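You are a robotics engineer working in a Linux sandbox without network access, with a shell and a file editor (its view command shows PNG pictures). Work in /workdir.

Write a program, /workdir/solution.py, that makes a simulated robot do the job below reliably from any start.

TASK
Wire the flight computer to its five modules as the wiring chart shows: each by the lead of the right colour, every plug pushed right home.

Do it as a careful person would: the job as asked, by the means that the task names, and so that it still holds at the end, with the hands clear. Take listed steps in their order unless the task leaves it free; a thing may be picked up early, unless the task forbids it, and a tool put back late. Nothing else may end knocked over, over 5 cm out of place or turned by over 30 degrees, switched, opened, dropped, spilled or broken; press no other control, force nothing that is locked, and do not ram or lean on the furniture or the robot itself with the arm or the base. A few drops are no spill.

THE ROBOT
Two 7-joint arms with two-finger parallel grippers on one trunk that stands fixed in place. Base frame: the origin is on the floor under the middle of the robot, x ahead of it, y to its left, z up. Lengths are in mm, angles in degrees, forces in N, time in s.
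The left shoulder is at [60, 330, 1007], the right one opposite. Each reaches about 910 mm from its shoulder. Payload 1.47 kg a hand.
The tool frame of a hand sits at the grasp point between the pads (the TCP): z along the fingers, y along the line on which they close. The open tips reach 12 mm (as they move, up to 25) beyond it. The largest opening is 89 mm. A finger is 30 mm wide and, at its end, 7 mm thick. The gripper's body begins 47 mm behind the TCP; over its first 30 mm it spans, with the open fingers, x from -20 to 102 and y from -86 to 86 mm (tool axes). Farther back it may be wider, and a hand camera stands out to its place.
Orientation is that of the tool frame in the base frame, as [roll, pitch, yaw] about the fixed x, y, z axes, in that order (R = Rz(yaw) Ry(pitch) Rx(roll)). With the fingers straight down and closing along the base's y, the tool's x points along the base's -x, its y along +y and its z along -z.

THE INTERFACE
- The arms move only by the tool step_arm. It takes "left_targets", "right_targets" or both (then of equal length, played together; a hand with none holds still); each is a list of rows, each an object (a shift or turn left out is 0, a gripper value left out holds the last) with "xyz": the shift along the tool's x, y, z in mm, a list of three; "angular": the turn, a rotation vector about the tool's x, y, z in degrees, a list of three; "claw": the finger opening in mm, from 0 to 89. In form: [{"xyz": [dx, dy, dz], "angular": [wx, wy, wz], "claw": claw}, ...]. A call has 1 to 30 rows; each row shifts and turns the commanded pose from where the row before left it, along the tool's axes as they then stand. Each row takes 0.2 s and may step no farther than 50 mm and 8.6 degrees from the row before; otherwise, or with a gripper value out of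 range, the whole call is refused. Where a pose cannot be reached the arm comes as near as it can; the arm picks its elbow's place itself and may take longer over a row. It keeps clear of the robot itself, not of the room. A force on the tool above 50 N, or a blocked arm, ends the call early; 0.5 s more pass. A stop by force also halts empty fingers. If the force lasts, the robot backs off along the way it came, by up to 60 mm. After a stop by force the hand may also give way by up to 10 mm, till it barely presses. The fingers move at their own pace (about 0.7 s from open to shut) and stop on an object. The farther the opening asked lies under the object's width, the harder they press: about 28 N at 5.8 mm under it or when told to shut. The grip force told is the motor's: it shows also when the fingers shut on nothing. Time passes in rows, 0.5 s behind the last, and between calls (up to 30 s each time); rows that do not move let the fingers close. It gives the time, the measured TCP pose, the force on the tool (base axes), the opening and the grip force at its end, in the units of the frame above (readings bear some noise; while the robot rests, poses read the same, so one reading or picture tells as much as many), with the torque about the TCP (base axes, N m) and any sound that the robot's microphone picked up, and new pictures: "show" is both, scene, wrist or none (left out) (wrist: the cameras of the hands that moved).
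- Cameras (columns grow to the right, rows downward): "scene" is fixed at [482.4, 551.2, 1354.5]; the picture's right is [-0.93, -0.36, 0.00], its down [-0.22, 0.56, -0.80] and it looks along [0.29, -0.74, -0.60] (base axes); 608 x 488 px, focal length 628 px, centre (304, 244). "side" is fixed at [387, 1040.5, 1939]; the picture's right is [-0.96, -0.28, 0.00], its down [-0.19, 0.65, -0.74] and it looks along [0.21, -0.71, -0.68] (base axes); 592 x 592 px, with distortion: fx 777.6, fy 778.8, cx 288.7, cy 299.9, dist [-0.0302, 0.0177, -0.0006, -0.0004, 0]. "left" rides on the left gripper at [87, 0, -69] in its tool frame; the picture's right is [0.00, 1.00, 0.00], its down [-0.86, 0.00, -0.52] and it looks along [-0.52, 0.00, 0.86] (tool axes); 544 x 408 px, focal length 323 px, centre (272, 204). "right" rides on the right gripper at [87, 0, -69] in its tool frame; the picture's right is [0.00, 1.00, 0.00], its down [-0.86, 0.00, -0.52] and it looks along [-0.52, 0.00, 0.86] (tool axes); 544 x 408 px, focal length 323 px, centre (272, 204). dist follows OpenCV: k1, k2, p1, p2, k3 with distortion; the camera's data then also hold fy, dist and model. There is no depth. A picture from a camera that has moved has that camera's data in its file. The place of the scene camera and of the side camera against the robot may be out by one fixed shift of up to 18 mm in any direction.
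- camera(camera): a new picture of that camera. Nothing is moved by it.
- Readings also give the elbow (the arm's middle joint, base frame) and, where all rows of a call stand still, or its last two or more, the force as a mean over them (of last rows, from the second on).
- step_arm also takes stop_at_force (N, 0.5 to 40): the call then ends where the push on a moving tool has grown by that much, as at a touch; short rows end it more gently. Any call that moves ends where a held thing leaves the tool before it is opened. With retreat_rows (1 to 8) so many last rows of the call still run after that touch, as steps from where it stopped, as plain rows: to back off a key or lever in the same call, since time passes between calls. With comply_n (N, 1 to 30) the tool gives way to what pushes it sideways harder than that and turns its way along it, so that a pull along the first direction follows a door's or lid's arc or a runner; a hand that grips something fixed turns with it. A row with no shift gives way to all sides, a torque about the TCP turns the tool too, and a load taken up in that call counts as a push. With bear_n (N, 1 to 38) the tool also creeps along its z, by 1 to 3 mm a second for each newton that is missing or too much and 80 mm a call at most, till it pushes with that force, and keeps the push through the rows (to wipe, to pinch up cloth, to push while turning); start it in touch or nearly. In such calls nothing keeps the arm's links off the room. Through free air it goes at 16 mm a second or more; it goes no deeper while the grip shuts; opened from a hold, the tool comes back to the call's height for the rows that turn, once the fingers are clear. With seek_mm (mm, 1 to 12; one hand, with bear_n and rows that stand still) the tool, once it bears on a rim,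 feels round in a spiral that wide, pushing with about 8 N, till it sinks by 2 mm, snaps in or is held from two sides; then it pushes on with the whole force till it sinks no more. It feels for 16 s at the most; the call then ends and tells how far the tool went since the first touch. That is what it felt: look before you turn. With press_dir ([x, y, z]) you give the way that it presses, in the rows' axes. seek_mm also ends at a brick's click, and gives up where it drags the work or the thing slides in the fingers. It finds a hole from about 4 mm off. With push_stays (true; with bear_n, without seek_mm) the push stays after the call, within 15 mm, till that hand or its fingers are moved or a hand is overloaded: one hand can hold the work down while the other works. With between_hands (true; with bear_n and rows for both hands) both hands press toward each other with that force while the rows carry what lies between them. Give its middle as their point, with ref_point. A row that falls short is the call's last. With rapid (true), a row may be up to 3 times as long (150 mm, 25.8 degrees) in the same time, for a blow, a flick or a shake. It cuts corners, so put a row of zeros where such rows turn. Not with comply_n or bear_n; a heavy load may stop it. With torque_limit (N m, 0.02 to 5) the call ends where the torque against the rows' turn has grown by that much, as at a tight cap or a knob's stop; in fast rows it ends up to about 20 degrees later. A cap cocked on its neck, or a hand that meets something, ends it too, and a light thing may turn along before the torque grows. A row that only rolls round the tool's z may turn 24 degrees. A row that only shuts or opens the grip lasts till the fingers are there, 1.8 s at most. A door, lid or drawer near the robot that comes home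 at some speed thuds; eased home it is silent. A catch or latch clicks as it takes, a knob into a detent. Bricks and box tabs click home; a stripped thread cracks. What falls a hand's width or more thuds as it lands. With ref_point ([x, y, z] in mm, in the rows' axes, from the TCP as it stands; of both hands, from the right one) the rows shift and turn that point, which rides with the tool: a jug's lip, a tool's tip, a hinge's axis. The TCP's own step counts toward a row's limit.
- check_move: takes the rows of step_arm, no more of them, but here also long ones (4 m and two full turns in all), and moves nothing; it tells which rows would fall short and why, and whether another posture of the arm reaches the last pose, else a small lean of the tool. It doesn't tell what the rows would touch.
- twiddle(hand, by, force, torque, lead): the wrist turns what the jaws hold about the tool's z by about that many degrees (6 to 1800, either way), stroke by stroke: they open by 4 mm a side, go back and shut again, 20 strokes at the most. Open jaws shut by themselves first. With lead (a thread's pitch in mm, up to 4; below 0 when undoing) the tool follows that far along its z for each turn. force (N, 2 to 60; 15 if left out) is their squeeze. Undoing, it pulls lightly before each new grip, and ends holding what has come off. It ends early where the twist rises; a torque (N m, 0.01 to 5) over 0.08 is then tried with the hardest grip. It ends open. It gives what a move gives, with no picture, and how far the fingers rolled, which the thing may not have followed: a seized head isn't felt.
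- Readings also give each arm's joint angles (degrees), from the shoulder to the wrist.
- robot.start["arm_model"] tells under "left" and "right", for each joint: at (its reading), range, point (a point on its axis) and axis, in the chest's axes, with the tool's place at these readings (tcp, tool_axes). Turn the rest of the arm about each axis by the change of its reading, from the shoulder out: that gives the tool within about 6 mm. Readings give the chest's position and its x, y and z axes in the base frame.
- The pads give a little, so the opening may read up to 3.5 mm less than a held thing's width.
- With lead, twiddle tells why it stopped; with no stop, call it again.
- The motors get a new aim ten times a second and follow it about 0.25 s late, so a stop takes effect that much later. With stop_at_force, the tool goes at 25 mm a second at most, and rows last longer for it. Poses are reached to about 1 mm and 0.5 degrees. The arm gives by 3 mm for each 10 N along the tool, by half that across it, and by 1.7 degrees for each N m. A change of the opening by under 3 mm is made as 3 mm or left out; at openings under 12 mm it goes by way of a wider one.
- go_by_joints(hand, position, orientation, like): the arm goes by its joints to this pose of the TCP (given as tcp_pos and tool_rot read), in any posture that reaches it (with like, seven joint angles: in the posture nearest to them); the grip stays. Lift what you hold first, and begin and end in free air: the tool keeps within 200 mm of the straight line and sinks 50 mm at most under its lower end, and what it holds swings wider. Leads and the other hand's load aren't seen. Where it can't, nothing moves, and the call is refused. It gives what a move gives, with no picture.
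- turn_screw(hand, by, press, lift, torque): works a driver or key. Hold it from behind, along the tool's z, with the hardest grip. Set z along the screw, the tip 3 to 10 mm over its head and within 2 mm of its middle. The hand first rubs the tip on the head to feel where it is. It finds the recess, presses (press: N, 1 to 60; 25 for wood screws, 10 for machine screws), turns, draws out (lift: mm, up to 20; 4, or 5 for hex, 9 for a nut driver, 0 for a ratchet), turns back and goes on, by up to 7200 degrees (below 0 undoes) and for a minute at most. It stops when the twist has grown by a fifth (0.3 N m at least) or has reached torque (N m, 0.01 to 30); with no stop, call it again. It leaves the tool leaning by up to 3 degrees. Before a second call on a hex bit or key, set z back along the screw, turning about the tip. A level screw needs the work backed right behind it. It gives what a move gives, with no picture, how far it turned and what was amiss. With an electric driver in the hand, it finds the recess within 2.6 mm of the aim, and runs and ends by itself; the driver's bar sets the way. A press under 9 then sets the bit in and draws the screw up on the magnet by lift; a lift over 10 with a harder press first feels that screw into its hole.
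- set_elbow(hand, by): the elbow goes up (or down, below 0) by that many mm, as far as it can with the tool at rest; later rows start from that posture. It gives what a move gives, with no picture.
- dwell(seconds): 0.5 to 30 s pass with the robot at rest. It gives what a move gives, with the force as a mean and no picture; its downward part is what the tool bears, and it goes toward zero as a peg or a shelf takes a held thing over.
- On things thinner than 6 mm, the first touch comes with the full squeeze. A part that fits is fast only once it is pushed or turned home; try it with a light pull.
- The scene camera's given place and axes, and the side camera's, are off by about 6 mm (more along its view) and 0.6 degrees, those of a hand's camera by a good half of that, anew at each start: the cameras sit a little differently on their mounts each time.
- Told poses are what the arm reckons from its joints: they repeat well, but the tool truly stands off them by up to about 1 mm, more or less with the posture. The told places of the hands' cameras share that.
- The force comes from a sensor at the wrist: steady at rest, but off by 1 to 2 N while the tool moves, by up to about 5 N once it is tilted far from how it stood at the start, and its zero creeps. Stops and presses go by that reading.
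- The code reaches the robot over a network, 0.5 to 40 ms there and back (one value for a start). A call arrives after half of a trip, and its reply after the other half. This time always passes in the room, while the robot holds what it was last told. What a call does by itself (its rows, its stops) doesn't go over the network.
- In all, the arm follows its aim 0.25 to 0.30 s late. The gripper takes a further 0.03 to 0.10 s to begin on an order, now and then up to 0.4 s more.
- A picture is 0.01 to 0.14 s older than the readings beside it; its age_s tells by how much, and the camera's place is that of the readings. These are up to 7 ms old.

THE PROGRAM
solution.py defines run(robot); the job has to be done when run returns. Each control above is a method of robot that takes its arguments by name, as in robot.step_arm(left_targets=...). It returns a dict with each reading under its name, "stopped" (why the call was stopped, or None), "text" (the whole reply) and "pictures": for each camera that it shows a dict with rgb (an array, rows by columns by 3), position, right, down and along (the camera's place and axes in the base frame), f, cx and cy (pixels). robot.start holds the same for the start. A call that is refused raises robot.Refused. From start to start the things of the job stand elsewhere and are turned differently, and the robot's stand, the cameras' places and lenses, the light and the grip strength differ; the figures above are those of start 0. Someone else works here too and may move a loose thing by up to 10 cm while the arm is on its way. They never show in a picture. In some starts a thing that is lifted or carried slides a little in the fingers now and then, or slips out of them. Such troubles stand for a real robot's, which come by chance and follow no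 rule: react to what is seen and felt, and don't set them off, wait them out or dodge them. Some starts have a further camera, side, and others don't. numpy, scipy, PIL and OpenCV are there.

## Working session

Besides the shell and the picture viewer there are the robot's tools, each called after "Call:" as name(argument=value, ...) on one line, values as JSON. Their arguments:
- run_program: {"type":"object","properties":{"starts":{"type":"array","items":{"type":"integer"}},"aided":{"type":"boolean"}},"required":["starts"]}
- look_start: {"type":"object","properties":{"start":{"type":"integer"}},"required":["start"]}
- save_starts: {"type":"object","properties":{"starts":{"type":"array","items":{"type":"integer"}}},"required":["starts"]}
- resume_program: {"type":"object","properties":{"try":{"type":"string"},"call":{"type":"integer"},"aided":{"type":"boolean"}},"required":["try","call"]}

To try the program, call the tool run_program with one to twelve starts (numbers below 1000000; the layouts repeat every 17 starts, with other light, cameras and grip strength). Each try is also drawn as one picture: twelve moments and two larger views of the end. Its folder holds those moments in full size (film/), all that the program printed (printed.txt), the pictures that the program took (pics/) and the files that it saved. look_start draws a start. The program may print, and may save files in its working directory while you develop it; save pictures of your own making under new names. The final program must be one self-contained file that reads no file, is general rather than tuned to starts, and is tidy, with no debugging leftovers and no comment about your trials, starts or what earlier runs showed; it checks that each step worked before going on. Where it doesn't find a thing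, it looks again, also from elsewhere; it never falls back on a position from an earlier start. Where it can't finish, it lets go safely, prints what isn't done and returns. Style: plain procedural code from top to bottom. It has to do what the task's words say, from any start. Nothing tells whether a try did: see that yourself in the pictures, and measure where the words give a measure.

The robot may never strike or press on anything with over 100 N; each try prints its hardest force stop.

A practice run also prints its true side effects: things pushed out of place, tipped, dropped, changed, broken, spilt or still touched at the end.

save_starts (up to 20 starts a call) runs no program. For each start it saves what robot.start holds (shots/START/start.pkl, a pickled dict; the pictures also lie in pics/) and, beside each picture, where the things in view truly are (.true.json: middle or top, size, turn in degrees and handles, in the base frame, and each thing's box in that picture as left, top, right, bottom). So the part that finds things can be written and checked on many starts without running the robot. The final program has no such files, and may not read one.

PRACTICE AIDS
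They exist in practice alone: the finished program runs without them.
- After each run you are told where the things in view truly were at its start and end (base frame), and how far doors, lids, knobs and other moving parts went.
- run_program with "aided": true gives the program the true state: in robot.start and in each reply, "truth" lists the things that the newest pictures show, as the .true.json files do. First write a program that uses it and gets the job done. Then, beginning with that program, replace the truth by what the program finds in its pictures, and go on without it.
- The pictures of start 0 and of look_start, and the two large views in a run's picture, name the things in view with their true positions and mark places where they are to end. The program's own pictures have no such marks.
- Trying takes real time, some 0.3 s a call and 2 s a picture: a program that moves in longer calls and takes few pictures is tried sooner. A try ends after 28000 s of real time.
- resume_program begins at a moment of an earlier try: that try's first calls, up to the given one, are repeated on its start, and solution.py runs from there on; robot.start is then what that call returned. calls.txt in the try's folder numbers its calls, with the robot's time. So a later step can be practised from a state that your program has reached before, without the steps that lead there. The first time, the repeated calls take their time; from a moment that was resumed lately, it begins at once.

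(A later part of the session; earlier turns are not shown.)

Call:
run_program(starts=[2,3,4], aided=true)

```text
start 2: the program ran to its end; ended at 398 s after 291 calls; force stops 0; side effects: none; picture: runs/044_start2/film.png
truly, at the start (base frame, mm): white lead middle [802.0, 180.0, 744.0]; white plug middle [714.0, 250.0, 745.0], turned -113.0 degrees; white plug middle [692.0, 198.0, 745.0], turned -113.0 degrees; yellow lead middle [808.0, 135.0, 743.0]; yellow plug middle [692.0, 156.0, 746.0], turned -90.0 degrees; yellow plug middle [702.0, 101.0, 746.0], turned -87.0 degrees; green lead middle [794.0, 5.0, 743.0]; green plug middle [680.0, 6.0, 746.0], turned -77.0 degrees; green plug middle [693.0, -48.0, 746.0], turned -77.0 degrees; blue lead middle [834.0, -146.0, 743.0]; blue plug middle [730.0, -119.0, 746.0], turned -99.0 degrees; blue plug middle [722.0, -175.0, 746.0], turned -99.0 degrees; red lead middle [814.0, -329.0, 743.0]; red plug middle [724.0, -263.0, 746.0], turned -111.0 degrees; red plug middle [703.0, -315.0, 746.0], turned -111.0 degrees; red tape gun middle [464.0, 449.0, 769.0], turned 2.0 degrees
truly, at the end (base frame, mm): white lead middle [540.0, -158.0, 799.0]; white plug middle [583.0, -215.0, 784.0], turned 0.0 degrees; white plug middle [580.0, -67.0, 785.0], turned 179.0 degrees; yellow lead middle [748.0, 180.0, 744.0]; yellow plug middle [674.0, 114.0, 746.0], turned 120.0 degrees; yellow plug middle [688.0, 86.0, 747.0], turned 156.0 degrees; green lead middle [794.0, 5.0, 743.0]; green plug middle [680.0, 6.0, 746.0], turned -77.0 degrees; green plug middle [693.0, -48.0, 746.0], turned -77.0 degrees; blue lead middle [834.0, -146.0, 743.0]; blue plug middle [730.0, -119.0, 746.0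], turned -99.0 degrees; blue plug middle [722.0, -175.0, 746.0], turned -99.0 degrees; red lead middle [814.0, -329.0, 743.0]; red plug middle [724.0, -263.0, 746.0], turned -111.0 degrees; red plug middle [703.0, -315.0, 746.0], turned -111.0 degrees; red tape gun middle [464.0, 449.0, 769.0], turned 2.0 degrees
levered 11 pop False [([585.0, -215.0, 784.0], 7)]
  pressed [([583.0, -215.0, 784.0], 1)]
levered 10 pop False [([586.0, -67.0, 785.0], 10)]
  pressed [([583.0, -67.0, 783.0], 0)]
levered -15 pop False [([580.0, -215.0, 785.0], 11)]
  pressed [([583.0, -215.0, 784.0], 1)]
levered -10 pop False [([580.0, -67.0, 785.0], 9)]
  pressed [([580.0, -67.0, 785.0], 8)]

start 3: the program ran to its end; ended at 390 s after 285 calls; force stops 0; side effects: none; picture: runs/044_start3/film.png
truly, at the start (base frame, mm): white lead middle [771.0, 180.0, 743.0]; white plug middle [660.0, 191.0, 745.0], turned -81.0 degrees; white plug middle [668.0, 136.0, 745.0], turned -81.0 degrees; yellow lead middle [804.0, -28.0, 743.0]; yellow plug middle [706.0, 31.0, 746.0], turned -107.0 degrees; yellow plug middle [690.0, -23.0, 746.0], turned -107.0 degrees; green lead middle [830.0, -140.0, 743.0]; green plug middle [740.0, -70.0, 746.0], turned -112.0 degrees; green plug middle [719.0, -122.0, 746.0], turned -112.0 degrees; blue lead middle [856.0, -216.0, 744.0]; blue plug middle [757.0, -185.0, 746.0], turned -55.0 degrees; blue plug middle [790.0, -231.0, 746.0], turned -55.0 degrees; red lead middle [781.0, -347.0, 743.0]; red plug middle [669.0, -346.0, 746.0], turned -76.0 degrees; red plug middle [683.0, -401.0, 746.0], turned -76.0 degrees; red tape gun middle [464.0, 349.0, 769.0], turned 2.0 degrees
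truly, at the end (base frame, mm): white lead middle [548.0, -259.0, 796.0]; white plug middle [584.0, -315.0, 784.0], turned -1.0 degrees; white plug middle [582.0, -167.0, 784.0], turned 180.0 degrees; yellow lead middle [804.0, -28.0, 743.0]; yellow plug middle [706.0, 31.0, 746.0], turned -107.0 degrees; yellow plug middle [690.0, -23.0, 746.0], turned -107.0 degrees; green lead middle [830.0, -140.0, 743.0]; green plug middle [740.0, -70.0, 746.0], turned -112.0 degrees; green plug middle [719.0, -122.0, 746.0], turned -112.0 degrees; blue lead middle [856.0, -216.0, 744.0]; blue plug middle [757.0, -185.0, 746.0], turned -55.0 degrees; blue plug middle [790.0, -231.0, 746.0], turned -55.0 degrees; red lead middle [781.0, -347.0, 743.0]; red plug middle [669.0, -346.0, 746.0], turned -76.0 degrees; red plug middle [683.0, -401.0, 746.0], turned -76.0 degrees; red tape gun middle [464.0, 349.0, 769.0], turned 2.0 degrees
levered 16 pop False [([587.0, -315.0, 785.0], 13)]
  pressed [([586.0, -315.0, 785.0], 8)]
levered 12 pop False [([586.0, -167.0, 785.0], 11)]
  pressed [([583.0, -167.0, 783.0], 0)]
levered -10 pop False [([583.0, -315.0, 784.0], 1)]
  pressed [([584.0, -315.0, 784.0], 2)]
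levered -13 pop False [([579.0, -167.0, 785.0], 11)]
  pressed [([582.0, -167.0, 784.0], 4)]

start 4: the program crashed; ended at 304 s after 217 calls; force stops 0; side effects: none; picture: runs/044_start4/film.png
truly, at the start (base frame, mm): white lead middle [804.0, 143.0, 743.0]; white plug middle [693.0, 134.0, 745.0], turned -71.0 degrees; white plug middle [711.0, 81.0, 745.0], turned -71.0 degrees; yellow lead middle [790.0, -44.0, 743.0]; yellow plug middle [685.0, -2.0, 746.0], turned -98.0 degrees; yellow plug middle [677.0, -58.0, 746.0], turned -97.0 degrees; green lead middle [821.0, -136.0, 743.0]; green plug middle [714.0, -96.0, 746.0], turned -96.0 degrees; green plug middle [708.0, -151.0, 746.0], turned -96.0 degrees; blue lead middle [781.0, -228.0, 743.0]; blue plug middle [670.0, -201.0, 746.0], turned -89.0 degrees; blue plug middle [670.0, -257.0, 746.0], turned -89.0 degrees; red lead middle [820.0, -396.0, 743.0]; red plug middle [742.0, -316.0, 746.0], turned -121.0 degrees; red plug middle [713.0, -364.0, 746.0], turned -121.0 degrees; red tape gun middle [464.0, 349.0, 769.0], turned 2.0 degrees
truly, at the end (base frame, mm): white lead middle [536.0, -282.0, 788.0]; white plug middle [507.0, -391.0, 755.0], turned -45.0 degrees; white plug middle [583.0, -167.0, 783.0], turned 179.0 degrees; yellow lead middle [790.0, -44.0, 743.0]; yellow plug middle [685.0, -2.0, 746.0], turned -98.0 degrees; yellow plug middle [677.0, -58.0, 746.0], turned -97.0 degrees; green lead middle [821.0, -136.0, 743.0]; green plug middle [714.0, -96.0, 746.0], turned -96.0 degrees; green plug middle [708.0, -151.0, 746.0], turned -96.0 degrees; blue lead middle [781.0, -228.0, 743.0]; blue plug middle [670.0, -201.0, 746.0], turned -89.0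 degrees; blue plug middle [670.0, -257.0, 746.0], turned -89.0 degrees; red lead middle [820.0, -396.0, 743.0]; red plug middle [742.0, -316.0, 746.0], turned -121.0 degrees; red plug middle [713.0, -364.0, 746.0], turned -121.0 degrees; red tape gun middle [464.0, 349.0, 769.0], turned 2.0 degrees
levered 15 pop False [([587.0, -316.0, 785.0], 13)]
  pressed []
levered 11 pop False [([586.0, -167.0, 785.0], 11)]
  pressed [([583.0, -167.0, 783.0], 0)]
Traceback (most recent call last):
  File "solution.py", line 1633, in run
    hand=grip_seated(robot,lead,s); p,R=pose(hand); a=r.uniform(9,16)*sign; piv=s['at']+(sign*8.5,0,0); T=turn(Y,a)
  File "solution.py", line 1354, in grip_seated
    shut_on(robot, hand, "rear", GRIPS["rear"])
    ~~~~~~~^^^^^^^^^^^^^^^^^^^^^^^^^^^^^^^^^^^^
  File "solution.py", line 872, in shut_on
    raise Trouble(f"the {hand} hand missed the lead")
<run_path>.Trouble: the right hand missed the lead
```

```bash
cd /workdir; for s in 2 3 4; do echo == $s; grep -E "pressed|heard|stopped" runs/044_start$s/log.txt | cut -c1-170; done
```

```text
== 2
   !! pressed white went [-3.   0.3 -2.4] F [ 2.4 -1.1 27.6] snap False
   !! pressed white went [-4.2  0.2 -3.2] F [ 2.1 -2.2 26.7] snap False
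   !! pressed white went [-3.3 -0.4 -2.5] F [ 1.  -3.  25.9] snap False
   !! pressed white went [-5.8  0.2 -4.4] F [-2.3 -3.5 27.3] snap False
   !! pressed white went [-1.4 -0.6 -2.8] F [ 5.3 -3.  25.7] snap False
   !! pressed white went [-1.5 -0.5 -3.2] F [ 3.8 -3.3 26.6] snap False
   !! pressed white went [-1.3 -0.5 -1.4] F [ 4.8 -3.7 25.5] snap False
   !! pressed white went [-1.8 -0.3 -2.1] F [ 3.6 -3.1 27.5] snap False
== 3
   !! stopped 180 step_arm stopped in row 4 (right hand): the held thing left the tool; the commanded pose is now the measured one
   !! pressed white went [-1.6 -0.4 -1.1] F [-2.  -0.4  2.8] snap False
   !! stopped 181 step_arm stopped in row 3 (right hand): the held thing left the tool; the commanded pose is now the measured one
   !! pressed white went [-2.  -0.3 -1.3] F [-0.8 -0.9  1.3] snap False
   !! pressed white went [-3.2  0.2 -2.5] F [ 2.4 -2.7 26.1] snap False
   !! pressed white went [-6.1  0.4 -4.5] F [-3.5 -2.4 25.1] snap False
   !! stopped 246 step_arm stopped in row 3 (right hand): the held thing left the tool; the commanded pose is now the measured one
   !! pressed white went [-0.6  0.5  1.1] F [-1.1 -0.5  3.1] snap False
   !! pressed white went [-0.8 -0.2 -0.7] F [-3.3 -1.5 27.5] snap False
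   !! pressed white went [-1.   0.1 -2. ] F [ 3.2 -2.2 26.7] snap False
   !! pressed white went [-0.7  0.  -4.1] F [ 2.3 -2.7 25.3] snap False
== 4
   !! pressed white went [-3.7  0.1 -3.2] F [ 0.6 -0.5 25.7] snap False
   !! pressed white went [-6.4 -0.1 -5.3] F [-3.2 -1.1 26. ] snap False
   !! 173 ['heard: pop']
   !! 175 ['heard: thud']
   !! pressed white went [-3.2 -0.3 -2.4] F [ 1.3 -1.8 26.9] snap False
   !! pressed white went [-6.3  0.3 -4.3] F [-5.  -2.3 27.4] snap False
```

```bash
cd /workdir; cat steps.sh first.sh pv.py; ls runs | grep -E "1016|1033|start13$|start30$"; ./steps.sh 042 1016 | cut -c1-150 | head -80
```

```text
#!/bin/bash
# steps.sh run start [from [n]] : one line per step
python - "$@" <<'Q'
import sys,re
run,s=sys.argv[1:3]; t0=int(sys.argv[3]) if len(sys.argv)>3 else 0; n=int(sys.argv[4]) if len(sys.argv)>4 else 999
B=re.split(r'\n(?=\d+s call)','\n'+open(f'/workdir/runs/{run}_start{s}/log.txt').read())[1:]
out=[]
for b in B:
    m=re.match(r'(\d+)s call (\d+) pic (\d+) (\w+) done (\d) L (\w+) R (\w+)',b)
    if int(m[1])<t0: continue
    notes=[re.sub(r'the |Trouble: ','',l.strip())[:44] for l in b.split('\n') if l.startswith('Trouble') or 'slipped' in l or '!!' in l or 'Not done' in l]
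    line=f"{m[4][0]}{m[5]} {m[6][0]}{m[7][0]}".replace('N','-')
    out.append((f"{m[1]}s c{m[2]} p{m[3]} " if notes else '')+line+(' '+'; '.join(notes)+'\n' if notes else ', '))
print('== start',s); print(''.join(out[:n]))
Q
#!/bin/bash
# first.sh run start from n : n blocks of the log, beginning one before the from-th troubled block
python - "$@" <<'Q'
import sys,re
run,s,k,n=sys.argv[1],sys.argv[2],int(sys.argv[3]),int(sys.argv[4])
B=re.split(r'\n(?=\d+s call)',open(f'/workdir/runs/{run}_start{s}/log.txt').read())
bad=[i for i,b in enumerate(B) if 'Trouble' in b or 'slipped' in b or 'askew' in b]
i=max(bad[k]-1,0) if k<100 else next(i for i,b in enumerate(B) if b[0].isdigit() and int(b.split('s')[0])>=k)
print('== start',s)
for b in B[i:i+n]:
    print('\n'.join(re.sub(r' q \[.*','',re.sub(r' +',' ',l)).replace('off(way,side,tail) ','')[:150] for l in b.split('\n') if l.strip() and not re.match(r' *(moved|both|kinked|socket)',l)))
Q
import sys
exec(open('/workdir/dev.py').read())
# pv.py run start i j k ... [ / run start ...]
ims=[]
for part in ' '.join(sys.argv[1:]).split('/'):
    run,s,*idx=part.split()
    for i in idx:
        v=loadv(glob.glob(f'runs/{run}_start{s}/p{int(i):03d}_*.pkl')[0]); im=v['rgb'].copy()
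        cv2.putText(im,f"s{s} {i} {v['hand'][0]} c{v.get('call')}",(3,14),0,.5,(255,255,0),1,cv2.LINE_AA); ims.append(im)
save(ims,3 if len(ims)!=4 else 2)
013_start30
018_start13
025_start13
026_start13
027_start13
040_start1016
040_start1033
041_start1016
041_start1033
042_start1016
042_start1033
== start 1016
w0 --, w0 f-, w0 fr, w1 f-, w1 -r, y0 --, y0 f-, 280s c224 p46 y0 fr !! push snap False went [-0.6 -8.3 -8.8] F [; plug did not snap in
y0 fc, y0 f-, y0 fr, y1 f-, y1 -r, r0 --, r0 -f, r0 rf, r1 -f, r1 r-, g0 --, g0 -c, 581s c448 p84 g0 -- right hand did not get to [ 744. -172.  919.; 
g0 --, g0 f-, g0 fr, g1 f-, g1 -r, b0 --, b0 -f, b0 rf, b1 -f, b1 r-, 
```

Call:
look_start(start=1016)

```text
time: 0.0
left_tcp_pos: [437.7, 149.9, 1047.1]
left_tool_rot: [180.0, 0.0, 180.0]
left_contact_force: [0.0, 0.0, 0.0]
left_wrist_torque: [0.0, 0.0, 0.0]
left_opening: 88.8
left_finger_force: 0.1
left_joint angles: [40.3, -12.1, -13.3, 116.2, -2.8, 75.7, -152.0]
left_elbow: [59.1, 347.0, 1303.9]
right_tcp_pos: [410.3, -291.9, 1033.1]
right_tool_rot: [-179.9, 0.1, 180.0]
right_contact_force: [0.0, 0.0, 0.0]
right_wrist_torque: [0.0, 0.0, 0.0]
right_opening: 88.8
right_finger_force: 0.1
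right_joint angles: [63.7, -37.4, -43.8, 128.6, -25.3, 81.3, -149.5]
right_elbow: [27.0, -478.7, 1263.0]
chest position: [-0.1, 0.1, 1007.0]
chest axes: [[1.0, 0.0, 0.0], [0.0, 1.0, 0.0], [0.0, 0.0, 1.0]]
pictures: runs/045_start1016/pics/000_scene.png, runs/045_start1016/pics/000_right.png, runs/045_start1016/pics/000_left.png, runs/045_start1016/pics/000_side.png
```

View /workdir/runs/045_start1016/pics/000_scene.png

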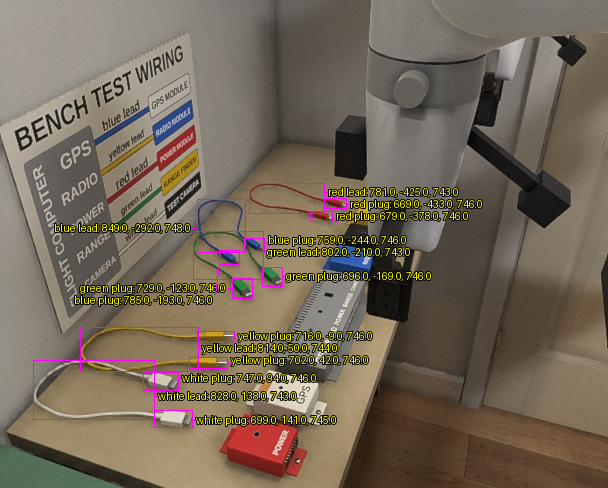

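```bash
cd /workdir; ./steps.sh 042 1033 | cut -c1-170 | head -60; ./steps.sh 041 1016| cut -c1-170; ./steps.sh 041 1033| cut -c1-170; ./first.sh 042 1016 500 4
```

```text
== start 1033
w0 --, w0 f-, w0 fr, w1 f-, w1 -r, 187s c148 p29 y0 -- !! stopped 179 step_arm stopped in row 3 (ri
y0 -c, 246s c189 p34 y0 -- !! askew left front 16.8
y0 c-, 304s c229 p40 y0 -- !! askew left front 16.8
y0 c-, 352s c264 p46 y0 -- plug is no longer where it was
393s c294 p51 y0 -- !! askew left front 16.8
431s c325 p57 y0 c- !! refused left [720.6  85.1 896.8] [ 21.  5; left hand did not get to [664.   4. 870.]
434s c326 p57 y0 c- !! refused left [702.7  66.6 888.7] [ 18.  6; left hand did not get to [664.   4. 870.]
437s c327 p57 y0 c- !! refused left [699.3  62.9 887.4] [ 17.  6; left hand did not get to [664.   4. 870.]
440s c328 p57 y0 c- !! refused left [696.4  60.8 886.3] [ 17.  6; left hand did not get to [664.   4. 870.]
442s c329 p57 y0 f- !! refused left [693.9  57.7 885.1] [ 16.  6; left hand did not get to [664.   4. 870.]
445s c330 p57 y0 f- !! refused left [689.9  55.7 884.1] [ 14.  6; left hand did not get to [664.   4. 870.]
y0 l-, 462s c340 p57 y0 -- !! askew left front 17.1
y0 c-, y0 --, 548s c405 p69 y0 f- !! askew left front 3.5; plug has shifted in left hand
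591s c445 p79 y0 c- !! stopped 448 step_arm stopped in row 4 (le
604s c451 p79 y0 -- !! stopped 476 step_arm stopped in row 4 (ri
y0 -c, y0 --, y0 f-, y0 fr, y1 f-, y1 -r, r0 --, r0 -f, r0 rf, r1 -f, 937s c718 p128 r1 r- !! push snap False went [  8.7   0.1 -20. ] ; plug did not snap in
r1 c-, r1 -f, r1 r-, g0 --, g0 -c, g0 --, g0 f-, g0 fr, g1 f-, g1 -r, b0 --, b0 -f, b0 rf, b1 -f, b1 r-, 
== start 1016
b0 --, b0 -f, b0 rf, b1 -f, b1 r-, w0 --, w0 f-, w0 fr, w1 f-, w1 -r, y0 --, y0 f-, y0 fr, y1 f-, y1 -r, r0 --, r0 -f, r0 rf, r1 -f, r1 r-, g0 --, g0 -c, g0 --, g0 -c, g0
== start 1033
b0 --, b0 -f, b0 rf, b1 -f, b1 r-, 187s c156 p33 w0 -- !! stopped 187 step_arm stopped in row 6 (le; a move was stopped: stopped in row 6 (left h
228s c187 p38 w0 f- !! 188 ['heard: pop, thud']
264s c214 p43 w0 fr !! stopped 215 step_arm stopped in row 8 (ri; a move was stopped: stopped in row 8 (right ; The white lead has slipped out of right hand
w0 f-, w0 fr, w1 f-, w1 -r, y0 --, y0 f-, y0 fr, 449s c359 p68 y1 f- !! refused right [490.4 -42.1 978.8] [ 53.  
y1 -r, r0 --, r0 -f, r0 rf, r1 -f, r1 r-, g0 --, g0 -c, g0 --, g0 -c, g0 --, g0 f-, g0 fr, 812s c649 p122 g1 f- !! refused right [ 507.9 -189.2  996.1] [  8
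g1 -r, 866s c691 p129 b1 -- !! 703 ['heard: pop']
888s c704 p129 b0 r- right hand does not hold plug well
b0 -c, b0 --, b0 -f, b0 rf, b1 -f, b1 r-, 
== start 1016
512s call 397 pic 76 red done 1 L rear R None
 in left pic 76 [ 0.8 -0.1 -1.6] tilt 1 wanted 0
 seek left snap True 4.9s went [ -2.4 0.8 -21.7] turned 2.8 open 12.0 F [ 0.3 -0.1 0.6] ['uch: [-2.2, 0.7, -9.8]']
531s call 411 pic 78 green done 0 L None R None
 seen [ 731.7 -125.2 746.1] tail [0.81, -0.58, -0.04] thin [0.03, -0.03, 1.0] err [ 1.9 -1.6 0.1] tilt 90 yaw -126.0 z [740.0, 753.0]
 seen [ 699.4 -170.7 746. ] tail [0.82, -0.58, -0.04] thin [0.03, -0.03, 1.0] err [ 2.5 -1.2 0. ] tilt 90 yaw -125.0 z [740.0, 753.0]
 choice right carry [ 0. 0. 20.5] at [ 731.7 -125.2 746.1] width 15.5 cost 71 way [-0.02, 0.05, -1.0]
 relook [-0.1 -0.3 0.1] tail [0.82, -0.58, -0.05] share 1.00 err [ 1.8 -1.9 0.2] tilt 90 yaw -126.0 z [740.0, 753.0]
 shut 15.6 F [0.7 0.1 0.1]
 in right pic 83 [-0.6 -0. -1.5] tilt 85 wanted 89
570s call 442 pic 84 green done 0 L None R carry
 lay right from [ 731.2 -126.2 896.8] [ 0.8 -0.6 0. ] to [673.7 -80. 783.9] [ 0.9 -0.5 0.1] cost -2 finite 96
581s call 448 pic 84 green done 0 L None R None
 seen [ 690.8 -170.2 746.4] tail [0.95, -0.32, -0.07] thin [0.07, -0.02, 1.0] err [ 1.9 -0.9 0.5] tilt 90 yaw -110.0 z [740.0, 753.0]
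 choice right carry [ 0. 0. 20.5] at [ 690.8 -170.2 746.4] width 15.5 cost 69 way [-0.06, 0.04, -1.0]
Trouble: the right hand did not get to [ 744. -172. 919.]
 !! stopped 468 step_arm stopped in row 1 (right hand): the arm was blocked; the commanded pose is now the measured one
 !! stopped 469 step_arm stopped in row 3 (right hand): the arm was blocked; the commanded pose is now the measured one
Trouble: a move was stopped: stopped in row 3 (right hand): the arm was blocked; the commanded pose is now the measured one
```

```bash
cd /workdir; python pv.py 042 1016 83 84 85 86 87 88; sed -n '/^581s/,/^6[5-9].s/p' runs/042_start1016/log.txt | cut -c1-220 | head -20; sed -n 460,472p runs/042_start1016/calls.txt | cut -c1-250
```

```text
581s call 448 pic 84 green done 0 L None R None
   seen [ 690.8 -170.2  746.4] tail [0.95, -0.32, -0.07] thin [0.07, -0.02, 1.0] err [ 1.9 -0.9  0.5] tilt 90 yaw -110.0 z [740.0, 753.0]
   kinked 0.0
   choice right carry [ 0.   0.  20.5] at [ 690.8 -170.2  746.4] width 15.5 cost 69 way [-0.06, 0.04, -1.0] q [13. 52.  0. 73.  3. 58. 30.]
Trouble: the right hand did not get to [ 744. -172.  919.]
   !! stopped 468 step_arm stopped in row 1 (right hand): the arm was blocked; the commanded pose is now the measured one
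   !! stopped 469 step_arm stopped in row 3 (right hand): the arm was blocked; the commanded pose is now the measured one
Trouble: a move was stopped: stopped in row 3 (right hand): the arm was blocked; the commanded pose is now the measured one
608s call 469 pic 88 green done 0 L None R None
   seen [677.8 -76.9 747.3] tail [0.92, -0.38, -0.09] thin [0.08, -0.03, 1.0] err [ 1.8 -0.6  1.4] tilt 90 yaw -112.0 z [740.0, 753.0]
   kinked 0.6
   choice left front [-18.5 -12.   18.5] at [677.8 -76.9 747.3] width 15.5 cost -17 way [-0.07, 0.05, -1.0] q [34. 60.  1. 60. -5. 54. 14.]
   relook [ 0.1 -0.4 -0.2] tail [0.92, -0.37, -0.08] share 1.00 err [ 1.9 -1.   1.2] tilt 90 yaw -112.0 z [740.0, 753.0]
   shut 15.6 F [-0.6  0.  -0.1]
   in left pic 93 off(way,side,tail) [ 0.5  0.2 -1.8] tilt 90 wanted 85
653s call 503 pic 94 green done 0 L front R None
460 596.8 s go_by_joints
461 597.9 s dwell
462 597.9 s camera
463 599.4 s go_by_joints
464 600.4 s dwell
465 600.5 s camera
466 602.9 s step_arm
467 604.9 s go_by_joints
468 606.4 s step_arm
469 608.1 s step_arm
470 610.5 s go_by_joints
471 612.1 s go_by_joints
472 612.9 s step_arm
```

View /workdir/v/a.png

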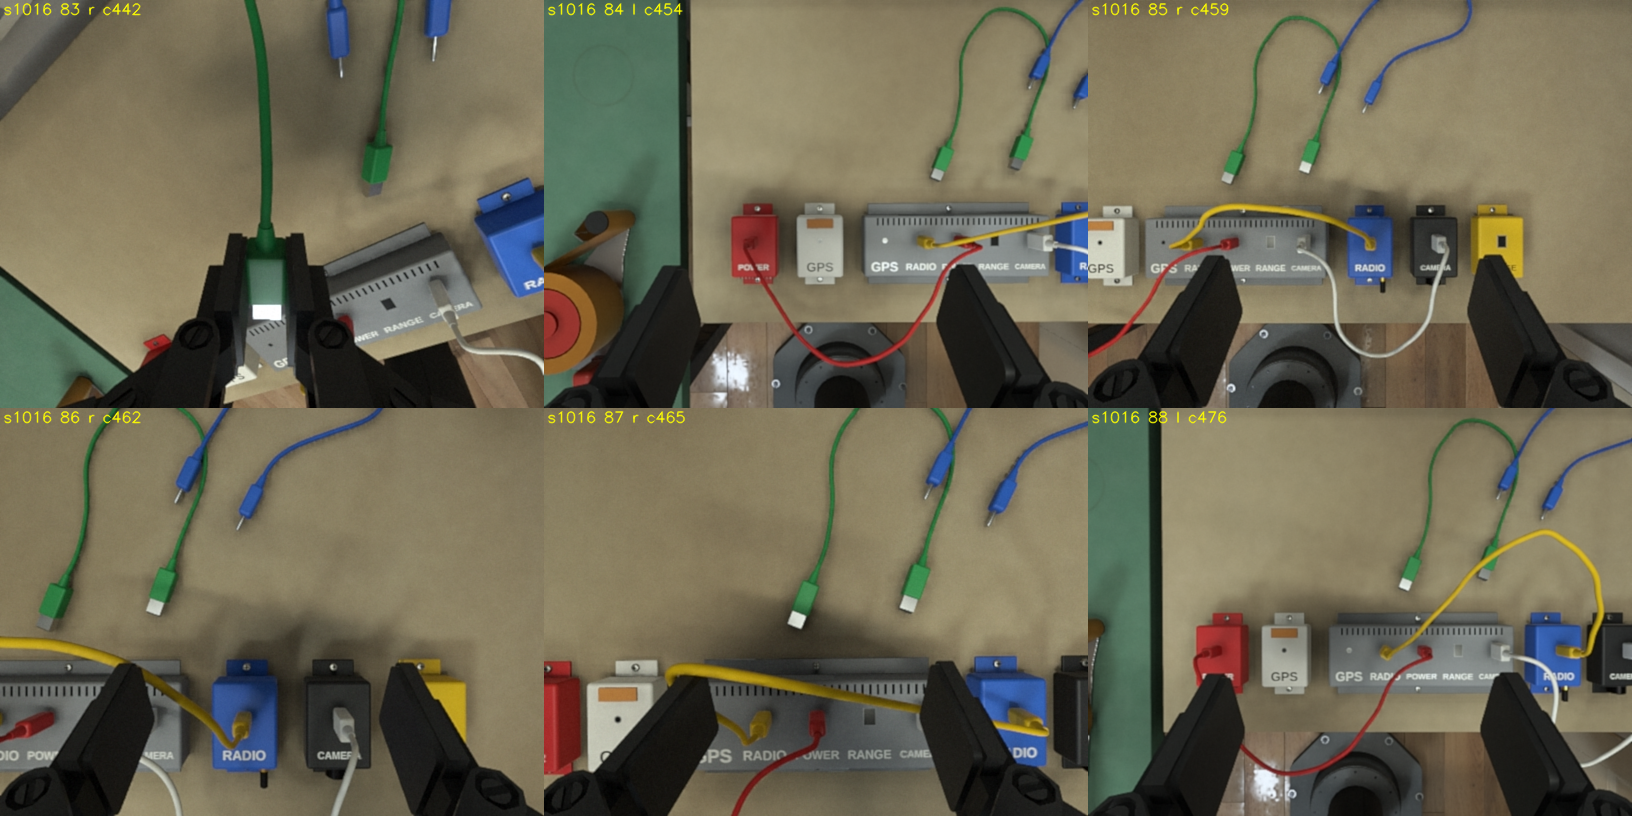

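```bash
cd /workdir; sed -n '/^187s/,/^462s/p' runs/042_start1033/log.txt | grep -v -E "^ *(moved|both|kinked)" | sed 's/  */ /g' | cut -c1-260 | head -70
```

```text
187s call 148 pic 29 yellow done 0 L None R None
 seen [678.2 -41.7 746.6] tail [-0.6, -0.79, 0.08] thin [0.06, 0.05, 1.0] err [ 0.1 0.5 -1.6] tilt 85 yaw -38.0 z [739.0, 757.0]
 seen [694.4 -51.7 746.1] tail [-0.47, -0.88, -0.02] thin [-0.08, 0.02, 1.0] err [0.1 0.6 0.2] tilt 90 yaw -28.0 z [740.0, 752.0]
 choice right carry [ 0. 0. 19.] at [ 662.7 -125.2 747. ] width 3.4 cost 76 way [0.0, -0.0, -1.0] q [ 16. 46. 4. 84. -3. 50. 121.]
 !! stopped 179 step_arm stopped in row 3 (right hand): the force on the tool changed by as much as was asked; the commanded pose now l
 shut 2.8 F [-0.2 0. 0.1]
 in right pic 33 off(way,side,tail) [ 38.1 9.4 -66.1] tilt 47 wanted 90
235s call 183 pic 34 yellow done 0 L None R carry
 lay right from [ 662.4 -125. 895.6] [-0.2 -1. -0. ] to [673.2 -60. 782.7] [ 0. -1. -0.1] cost -19 finite 56 q [ 20. 46. 5. 84. -5. 43. 117.]
246s call 189 pic 34 yellow done 0 L None R None
 seen [669.9 -13.6 747.6] tail [-0.17, -0.98, -0.05] thin [0.27, -0.09, 0.96] err [ 0.1 -0.1 -2.3] tilt 85 yaw -17.0 z [739.0, 760.0]
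 seen [648.6 -49.4 749.8] tail [-0.63, -0.74, 0.21] thin [0.39, -0.07, 0.92] err [ 0.6 0.7 -0.5] tilt 77 yaw -44.0 z [737.0, 763.0]
 choice left front [-19.5 0. 19. ] at [669.9 -13.6 747.6] width 12 cost 17 way [0.06, 0.04, -1.0] q [ 31. 58. -4. 63. -0. 58. -70.]
 relook [-0.6 -0.6 -0.4] tail [-0.17, -0.98, -0.0] share 0.98 err [-0.5 -0.7 -2.9] tilt 85 yaw -17.0 z [739.0, 760.0]
 shut 16.8 F [ 0. 0. -0.2]
 in left pic 39 off(way,side,tail) [-3.3 -0.3 0.8] tilt 85 wanted 90
 !! askew left front 16.8
289s call 221 pic 40 yellow done 0 L carry R None
 lay left from [671.7 5.6 896.3] [-0.2 -1. -0. ] to [724.6 128.9 780.2] [ 0.5 -0.9 0.1] cost 40 finite 37 q [ 31. 48. -5. 93. -96. 42. 52.]
304s call 229 pic 40 yellow done 0 L None R None
 seen [709.6 45.2 747.7] tail [0.14, -0.99, -0.0] thin [-0.5, -0.08, 0.86] err [ 1.4 -0.3 -0.3] tilt 90 yaw 11.0 z [740.0, 757.0]
 choice left front [-19.5 0. 19. ] at [709.6 45.2 747.7] width 12 cost 22 way [0.05, 0.01, -1.0] q [ 18. 59. 9. 61. -11. 58. -54.]
 relook [-0.4 -0.8 -0.2] tail [0.14, -0.99, -0.0] share 0.91 err [ 0.9 -1.1 -0.5] tilt 90 yaw 11.0 z [740.0, 757.0]
 shut 16.8 F [-0.5 0. -0.3]
 in left pic 45 off(way,side,tail) [-1.4 -0.1 -0.4] tilt 90 wanted 90
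 !! askew left front 16.8
338s call 258 pic 46 yellow done 0 L carry R None
 lay left from [705.8 64.3 895.9] [ 0.1 -1. -0. ] to [724.8 129. 780. ] [ 0.5 -0.9 0.1] cost 1 finite 37 q [ 31. 48. -5. 93. -96. 42. 52.]
352s call 264 pic 46 yellow done 0 L None R None
 seen [718.7 47.5 783.8] tail [0.04, -0.93, -0.36] thin [-0.13, -0.37, 0.92] err [ -3.4 -18.1 36.4] tilt 90 yaw 6.0 z [740.0, 757.0]
 choice left front [-19.5 0. 14. ] at [718.7 47.5 783.8] width 12 cost 11 way [0.18, 0.36, -0.91] q [ 30. 64. 0. 47. -25. 72. -51.]
 relook [ 0.8 -0.5 -5.3] tail [-0.01, -0.96, -0.29] share -0.03 err [ -2.5 -18.6 30.9] tilt 90 yaw 6.0 z [740.0, 757.0]
Trouble: the plug is no longer where it was
393s call 294 pic 51 yellow done 0 L None R None
 seen [722.7 66. 747.8] tail [0.05, -1.0, -0.07] thin [0.29, -0.05, 0.95] err [ 0.6 0.5 -0.1] tilt 90 yaw 6.0 z [740.0, 757.0]
 choice left front [-19.5 0. 19. ] at [722.7 66. 747.8] width 12 cost 21 way [0.05, 0.07, -1.0] q [ 25. 62. -6. 55. 1. 62. -65.]
 relook [-0.3 -0.5 -0.9] tail [0.05, -1.0, -0.0] share 0.88 err [ 0.3 -0. -1.1] tilt 90 yaw 6.0 z [740.0, 757.0]
 shut 16.8 F [ 0. -0.1 -0.3]
 in left pic 56 off(way,side,tail) [-1. 0.6 0.3] tilt 90 wanted 90
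 !! askew left front 16.8
431s call 325 pic 57 yellow done 0 L carry R None
 lay left from [720.6 85.1 896.8] [ 0. -1. -0.] to [664.4 3.8 780.3] [ 0.9 -0.5 0.1] cost 3 finite 37 q [ 5. 73. 18. 47. 38. 78. -36.]
 !! refused left [720.6 85.1 896.8] [ 21. 54. -1. 49. -0. 75. -66.] -> [664.4 3.8 870.3] [ 4. 64. 18. 50. 38. 82. -31.] it found no way there; nothing moved
Trouble: the left hand did not get to [664. 4. 870.]
434s call 326 pic 57 yellow done 0 L carry R None
 lay left from [702.7 66.6 888.7] [ 0.3 -1. 0.1] to [664.4 3.8 780.3] [ 0.9 -0.5 0.1] cost -7 finite 37 q [ 5. 73. 18. 47. 38. 78. -36.]
 !! refused left [702.7 66.6 888.7] [ 18. 69. 3. 21. 9. 94. -56.] -> [664.4 3.8 870.3] [ 4. 64. 18. 50. 38. 82. -31.] it found no way there; nothing moved
Trouble: the left hand did not get to [664. 4. 870.]
437s call 327 pic 57 yellow done 0 L carry R None
 lay left from [699.3 62.9 887.4] [ 0.3 -0.9 0.1] to [664.4 3.8 780.3] [ 0.9 -0.5 0.1] cost -9 finite 37 q [ 5. 73. 18. 47. 38. 78. -36.]
 !! refused left [699.3 62.9 887.4] [ 17. 69. 4. 23. 10. 94. -54.] -> [664.4 3.8 870.3] [ 4. 64. 18. 50. 38. 82. -31.] it found no way there; nothing moved
Trouble: the left hand did not get to [664. 4. 870.]
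440s call 328 pic 57 yellow done 0 L carry R None
 lay left from [696.4 60.8 886.3] [ 0.3 -0.9 0.2] to [664.4 3.8 780.3] [ 0.9 -0.5 0.1] cost -10 finite 37 q [ 5. 73. 18. 47. 38. 78. -36.]
 !! refused left [696.4 60.8 886.3] [ 17. 69. 4. 23. 11. 94. -53.] -> [664.4 3.8 870.3] [ 4. 64. 18. 50. 38. 82. -31.] it found no way there; nothing moved
Trouble: the left hand did not get to [664. 4. 870.]
442s call 329 pic 57 yellow done 0 L failed R None
 lay left from [693.9 57.7 885.1] [ 0.4 -0.9 0.2] to [664.4 3.8 780.3] [ 0.9 -0.5 0.1] cost -12 finite 37 q [ 5. 73. 18. 47. 38. 78. -36.]
 !! refused left [693.9 57.7 885.1] [ 16. 69. 5. 23. 13. 94. -51.] -> [664.4 3.8 870.3] [ 4. 64. 18. 50. 38. 82. -31.] it found no way there; nothing moved
Trouble: the left hand did not get to [664. 4. 870.]
445s call 330 pic 57 yellow done 0 L failed R None
 lay left from [689.9 55.7 884.1] [ 0.4 -0.9 0.2] to [664.4 3.8 780.3] [ 0.9 -0.5 0.1] cost -13 finite 37 q [ 5. 73. 18. 47. 38. 78. -36.]
 !! refused left [689.9 55.7 884.1] [ 14. 66. 11. 29. 9. 92. -49.] -> [664.4 3.8 870.3] [ 4. 64. 18. 50. 38. 82. -31.] it found no way there; nothing moved
Trouble: the left hand did not get to [664. 4. 870.]
448s call 331 pic 57 yellow done 0 L lost R None
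462s call 340 pic 57 yellow done 0 L None R None
```

```bash
cd /workdir; python pv.py 042 1033 29 30 32 33 34 37 38 39 40
```

```text
(no output)
```

View /workdir/v/a.png

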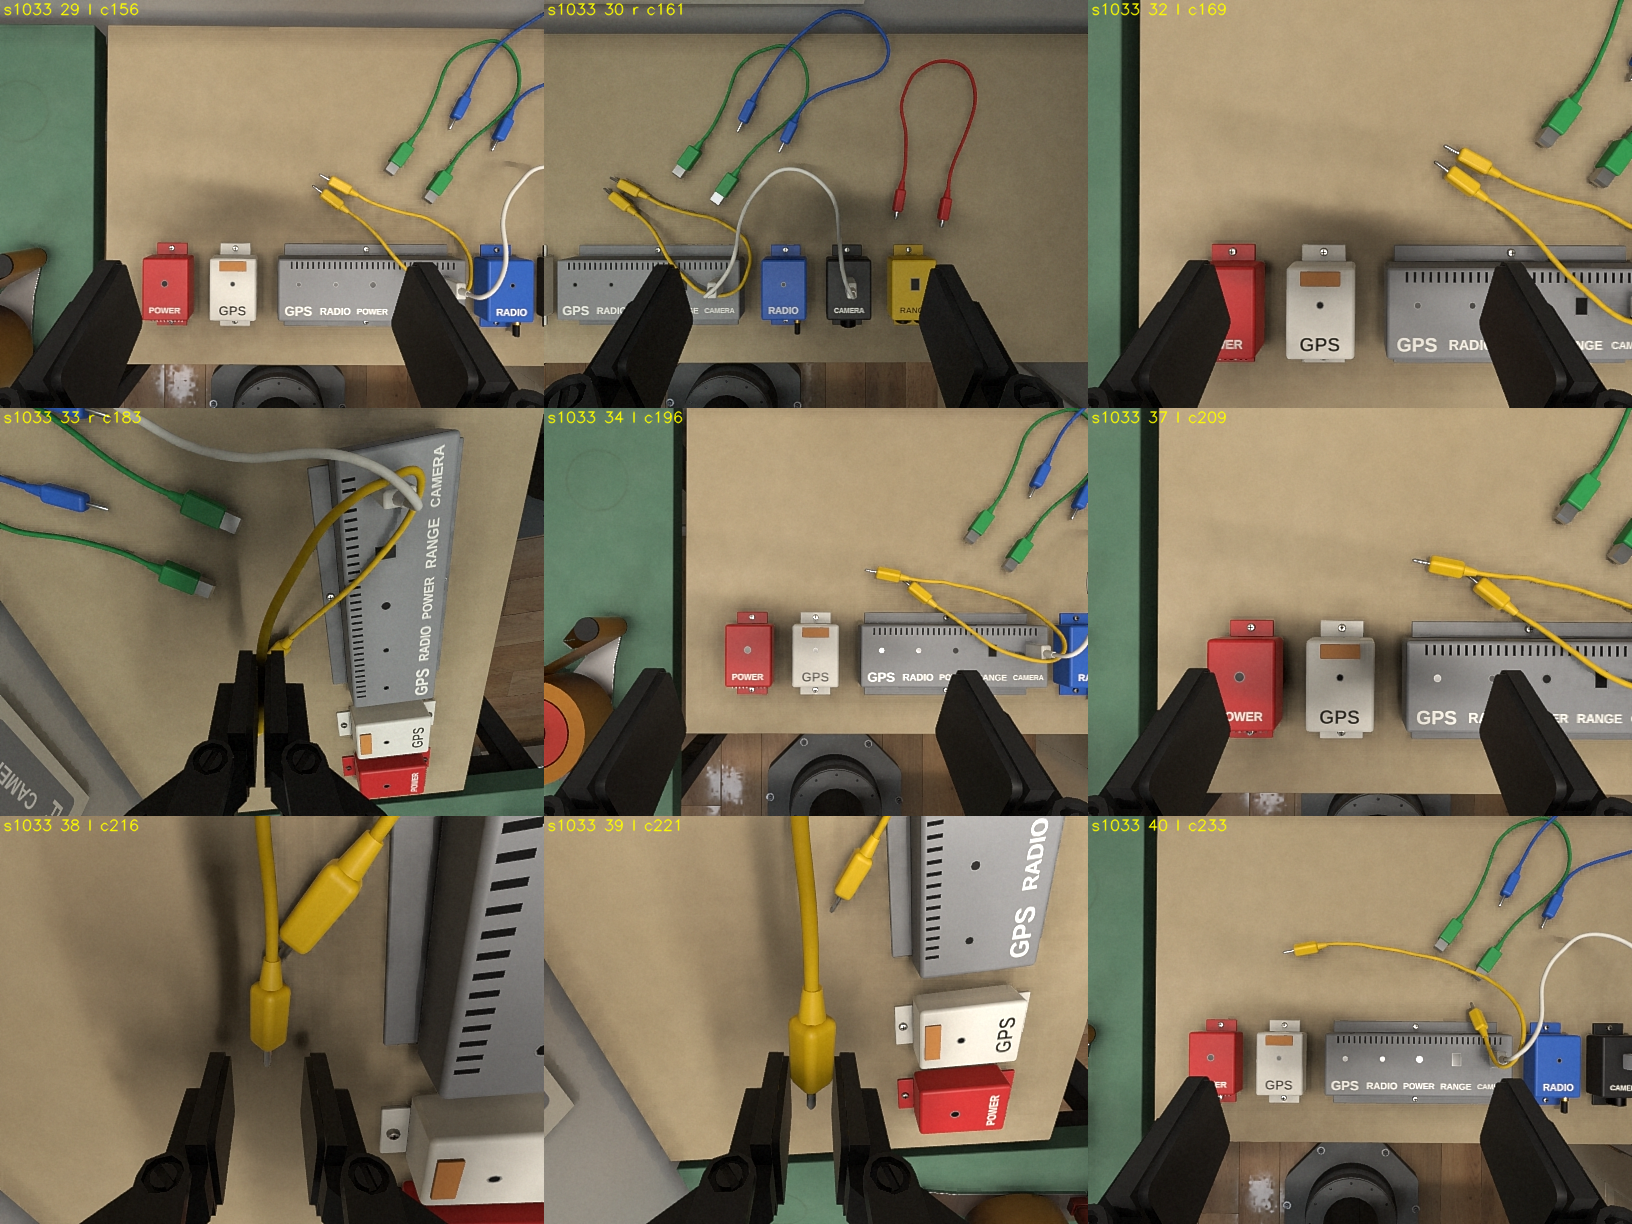

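```bash
cd /workdir; cat dev.py | head -40; cat src/c_see.py; ls runs/042_start1033/pics | head -30
```

```text
import pickle,glob,time,json,os,sys
for _f in sorted(glob.glob('/workdir/src/[a-w]_*.py')): exec(compile(open(_f).read(),_f,'exec'))
np.set_printoptions(precision=1,suppress=True,linewidth=200)
def loadv(f):
    p=pickle.load(open(f,'rb'))
    if 'tool' not in p:
        h='left' if '_left' in f else 'right'; S=p['S']
        p.update(hand=h,tool=(np.array(S[h+'_tcp_pos']),Rotation.from_euler('xyz',S[h+'_tool_rot'],degrees=True).as_matrix()),opening=S[h+'_opening'])
    p['name']=os.path.basename(f)[:-4]
    return p
def survey(s,run='013'):
    V=[loadv(f) for f in sorted(glob.glob(f'runs/{run}_start{s}/p[0-9]*.pkl'))]
    for h in HANDS: calibrate([v for v in V if v['hand']==h][:4])
    return V
def tag(V,t): return [v for v in V if v['name'].endswith(t)]
def save(ims,cols=1,name='a'):
    ims=[np.asarray(i) for i in ims]; ims=[np.dstack([i]*3) if i.ndim==2 else i for i in ims]
    H=max(i.shape[0] for i in ims);W=max(i.shape[1] for i in ims)
    ims=[np.pad(np.clip(i,0,255).astype(np.uint8),((0,H-i.shape[0]),(0,W-i.shape[1]),(0,0))) for i in ims]
    while len(ims)%cols: ims.append(ims[0]*0)
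    cv2.imwrite(f'v/{name}.png',np.vstack([np.hstack(ims[i:i+cols]) for i in range(0,len(ims),cols)])[:,:,::-1])
ST=[1,5,14,19,24,29,30,33]

def bench(V):
    BENCH_TONE.clear()
    for v in tag(V,'row'): learn_bench_tone(v)
    K=measure_sockets(rough_sockets(tag(V,'row')),tag(V,'row'),tag(V,'sock')); comp,mods=sort_sockets(K); note_bench(comp,mods); return comp,mods
KIND=dict(white='flat',green='square',red='round',blue='round',yellow='round')
def drawbox(v,c,A,kind,s=5,half=32,img=None):
    w=project(v,c); M=np.array([[s,0,-s*(w.real-half)],[0,s,-s*(w.imag-half)]])
    im=cv2.warpAffine(v['rgb'] if img is None else img,M,(2*half*s,2*half*s),flags=cv2.INTER_CUBIC)
    C=(project(v,np.vstack([box_corners(c,KINDS[kind]['body'],A),c+13*A[:,2],c+28*A[:,2]]))-w+half*(1+1j))*s
    for i,j in [(i,j) for i in range(8) for j in range(i) if bin(i^j).count('1')==1]+[(8,9)]:
        cv2.line(im,(int(C[i].real),int(C[i].imag)),(int(C[j].real),int(C[j].imag)),(255,0,255),1,cv2.LINE_AA)
    return im
LEAD={c:dict(KINDS[k],colour=c,kind=k) for c,k in KIND.items()}
def runv(run):
    d=glob.glob(f'runs/{run}*')[0] if not run.startswith('runs') else run
    return [loadv(f) for f in sorted(glob.glob(d+'/p[0-9]*.pkl'))]
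def ctx(v):

# ---------------------------------------------------------------- the hand cameras

# The outline of one open finger in the tool frame, as seen from the camera.
FINGER_EDGES = np.array([
    [[15, 53.3, -22], [15, 53.3, -9]], [[15, 52.3, -3], [15, 52.3, 10]], [[15, 51, 11.5], [15, 47.5, 11.5]],
    [[10, 44.4, 11], [-10, 44.4, 11]], [[-14, 44.4, 7], [-14, 44.4, -22]]])
MOUNTS = {hand: np.zeros(4) for hand in HANDS}      # each camera's shift on its mount, and its roll


def snapshot(robot, hand):
    """A picture from this hand's camera, with the hand's pose and opening."""
    call(robot, "dwell", seconds=0.5)       # a picture is older than the readings beside it
    picture = call(robot, "camera", camera=hand)["pictures"][hand]
    return dict(picture, hand=hand, tool=pose(hand), opening=opening(hand))


def project(view, points):
    """Picture positions of points, as column + 1j * row."""
    (tcp, R), mount = view["tool"], MOUNTS[view["hand"]]
    d = np.asarray(points, float) - tcp - R @ (CAMERA + mount[:3])
    spot = (d @ view["right"] + 1j * (d @ view["down"])) / np.maximum(d @ view["along"], 1)
    return spot * view["f"] * np.exp(-1j * np.radians(mount[3])) + view["cx"] + 1j * view["cy"]


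def sight_line(view, spot):
    """The camera's place, and the direction in which it sees a picture position."""
    (tcp, R), mount = view["tool"], MOUNTS[view["hand"]]
    w = (spot - view["cx"] - 1j * view["cy"]) * np.exp(1j * np.radians(mount[3])) / view["f"]
    way = view["along"] + np.multiply.outer(w.real, view["right"]) + np.multiply.outer(w.imag, view["down"])
    return tcp + R @ (CAMERA + mount[:3]), unit(way)


def at_height(view, spot, z):
    """Where the sight line through a picture position reaches this height."""
    eye, way = sight_line(view, spot)
    return eye + way * (z - eye[2]) / np.minimum(way[..., 2:], -1e-3)


def crossing(lines):
    """The point nearest to all sight lines, and how far it lies off the farthest of them."""
    across = [np.eye(3) - np.outer(way, way) for _, way in lines]
    point = np.linalg.lstsq(sum(across), sum(M @ eye for M, (eye, _) in zip(across, lines)), rcond=None)[0]
    return point, max(np.linalg.norm(M @ (point - eye)) for M, (eye, _) in zip(across, lines))


def sample(image, spots):
    return ndimage.map_coordinates(image, [spots.imag, spots.real], order=1, mode="nearest")


def calibrate(views):
    """Find how a camera sits on its mount from the outline of its own open fingers."""
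    grey = np.mean([np.sqrt(np.minimum(view["rgb"].max(2), 130).astype(np.float32)) for view in views], 0)
    edges = np.concatenate([FINGER_EDGES, FINGER_EDGES[:, ::-1] * (1, -1, 1)])
    points = np.linspace(edges[:, 0], edges[:, 1], 10, axis=1) - CAMERA
    axes, view = turn(Y, -CAMERA_TILT) @ np.column_stack([Y, -X, Z]), views[0]

    def contrast(mounts, image, gap):
        d = (points - mounts[:, None, None, :3]) @ axes
        spots = (d[..., 0] + 1j * d[..., 1]) / d[..., 2] * np.exp(-1j * np.radians(mounts[:, 3, None, None]))
        spots = spots * view["f"] + view["cx"] + 1j * view["cy"]
        out = 1j * gap * np.exp(1j * np.angle(spots[..., -1:] - spots[..., :1]))
        return (sample(image, spots + out) - sample(image, spots - out)).mean((1, 2))

    rough, fine = (cv2.GaussianBlur(grey, (0, 0), blur) for blur in (2.2, 0.8))
    mount, _ = search(lambda m: contrast(m, rough, 3), np.zeros(4), (3.5, 3.5, 3.5, 0.3), 6, 600)
    MOUNTS[view["hand"]], _ = search(lambda m: contrast(m, fine, 1), mount, (0.5, 0.5, 0.5, 0.2), 10, 100)


def box_corners(middle, size, axes=np.eye(3)):
    return middle + (np.array(list(itertools.product((-0.5, 0.5), repeat=3))) * size) @ axes.T


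def paint(image, view, corners, value):
    """Fill the outline that a convex thing has in the picture."""
    if ((corners - sight_line(view, 0j)[0]) @ view["along"]).min() > 10:
        spots = project(view, corners)
        cv2.fillConvexPoly(image, cv2.convexHull(np.int32(np.column_stack([spots.real, spots.imag]).round())), value)


def finger_boxes(tool, gap, side):
    """The corners of two boxes that cover one finger of a hand that is opened to this gap."""
    inner, end = gap / 2 - 1, 13 + (FINGER_END - 11) * (1 - (gap / 89) ** 2)
    return [box_corners(tool[0] + tool[1] @ (0.5, side * (inner + thick / 2), end - back), (33, thick, 30), tool[1])
            for thick, back in ((13, 15), (45, 45))]


def unhidden(view):
    """The pixels that the hand's own fingers do not cover."""
    mask = np.ones(view["rgb"].shape[:2], np.uint8)
    for side in (-1, 1):
        for corners in finger_boxes(view["tool"], view["opening"], side):
            paint(mask, view, corners, 0)
    return mask


def flatten(view, image, points):
    """The image as it shows on a grid of points."""
    spots = project(view, points).astype(np.complex64)
    return cv2.remap(image, spots.real.copy(), spots.imag.copy(), cv2.INTER_LINEAR)


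def plan_grid(xs, ys, z):
    return np.stack(np.broadcast_arrays(xs[:, None], ys, z), -1)

000_left.json
000_left.png
000_right.json
000_right.png
000_scene.json
000_scene.png
000_side.json
000_side.png
012_left.json
012_left.png
016_right.json
016_right.png
021_left.json
021_left.png
024_left.json
024_left.png
028_left.json
028_left.png
031_left.json
031_left.png
038_right.json
038_right.png
042_right.json
042_right.png
045_right.json
045_right.png
049_right.json
049_right.png
054_right.json
054_right.png
```

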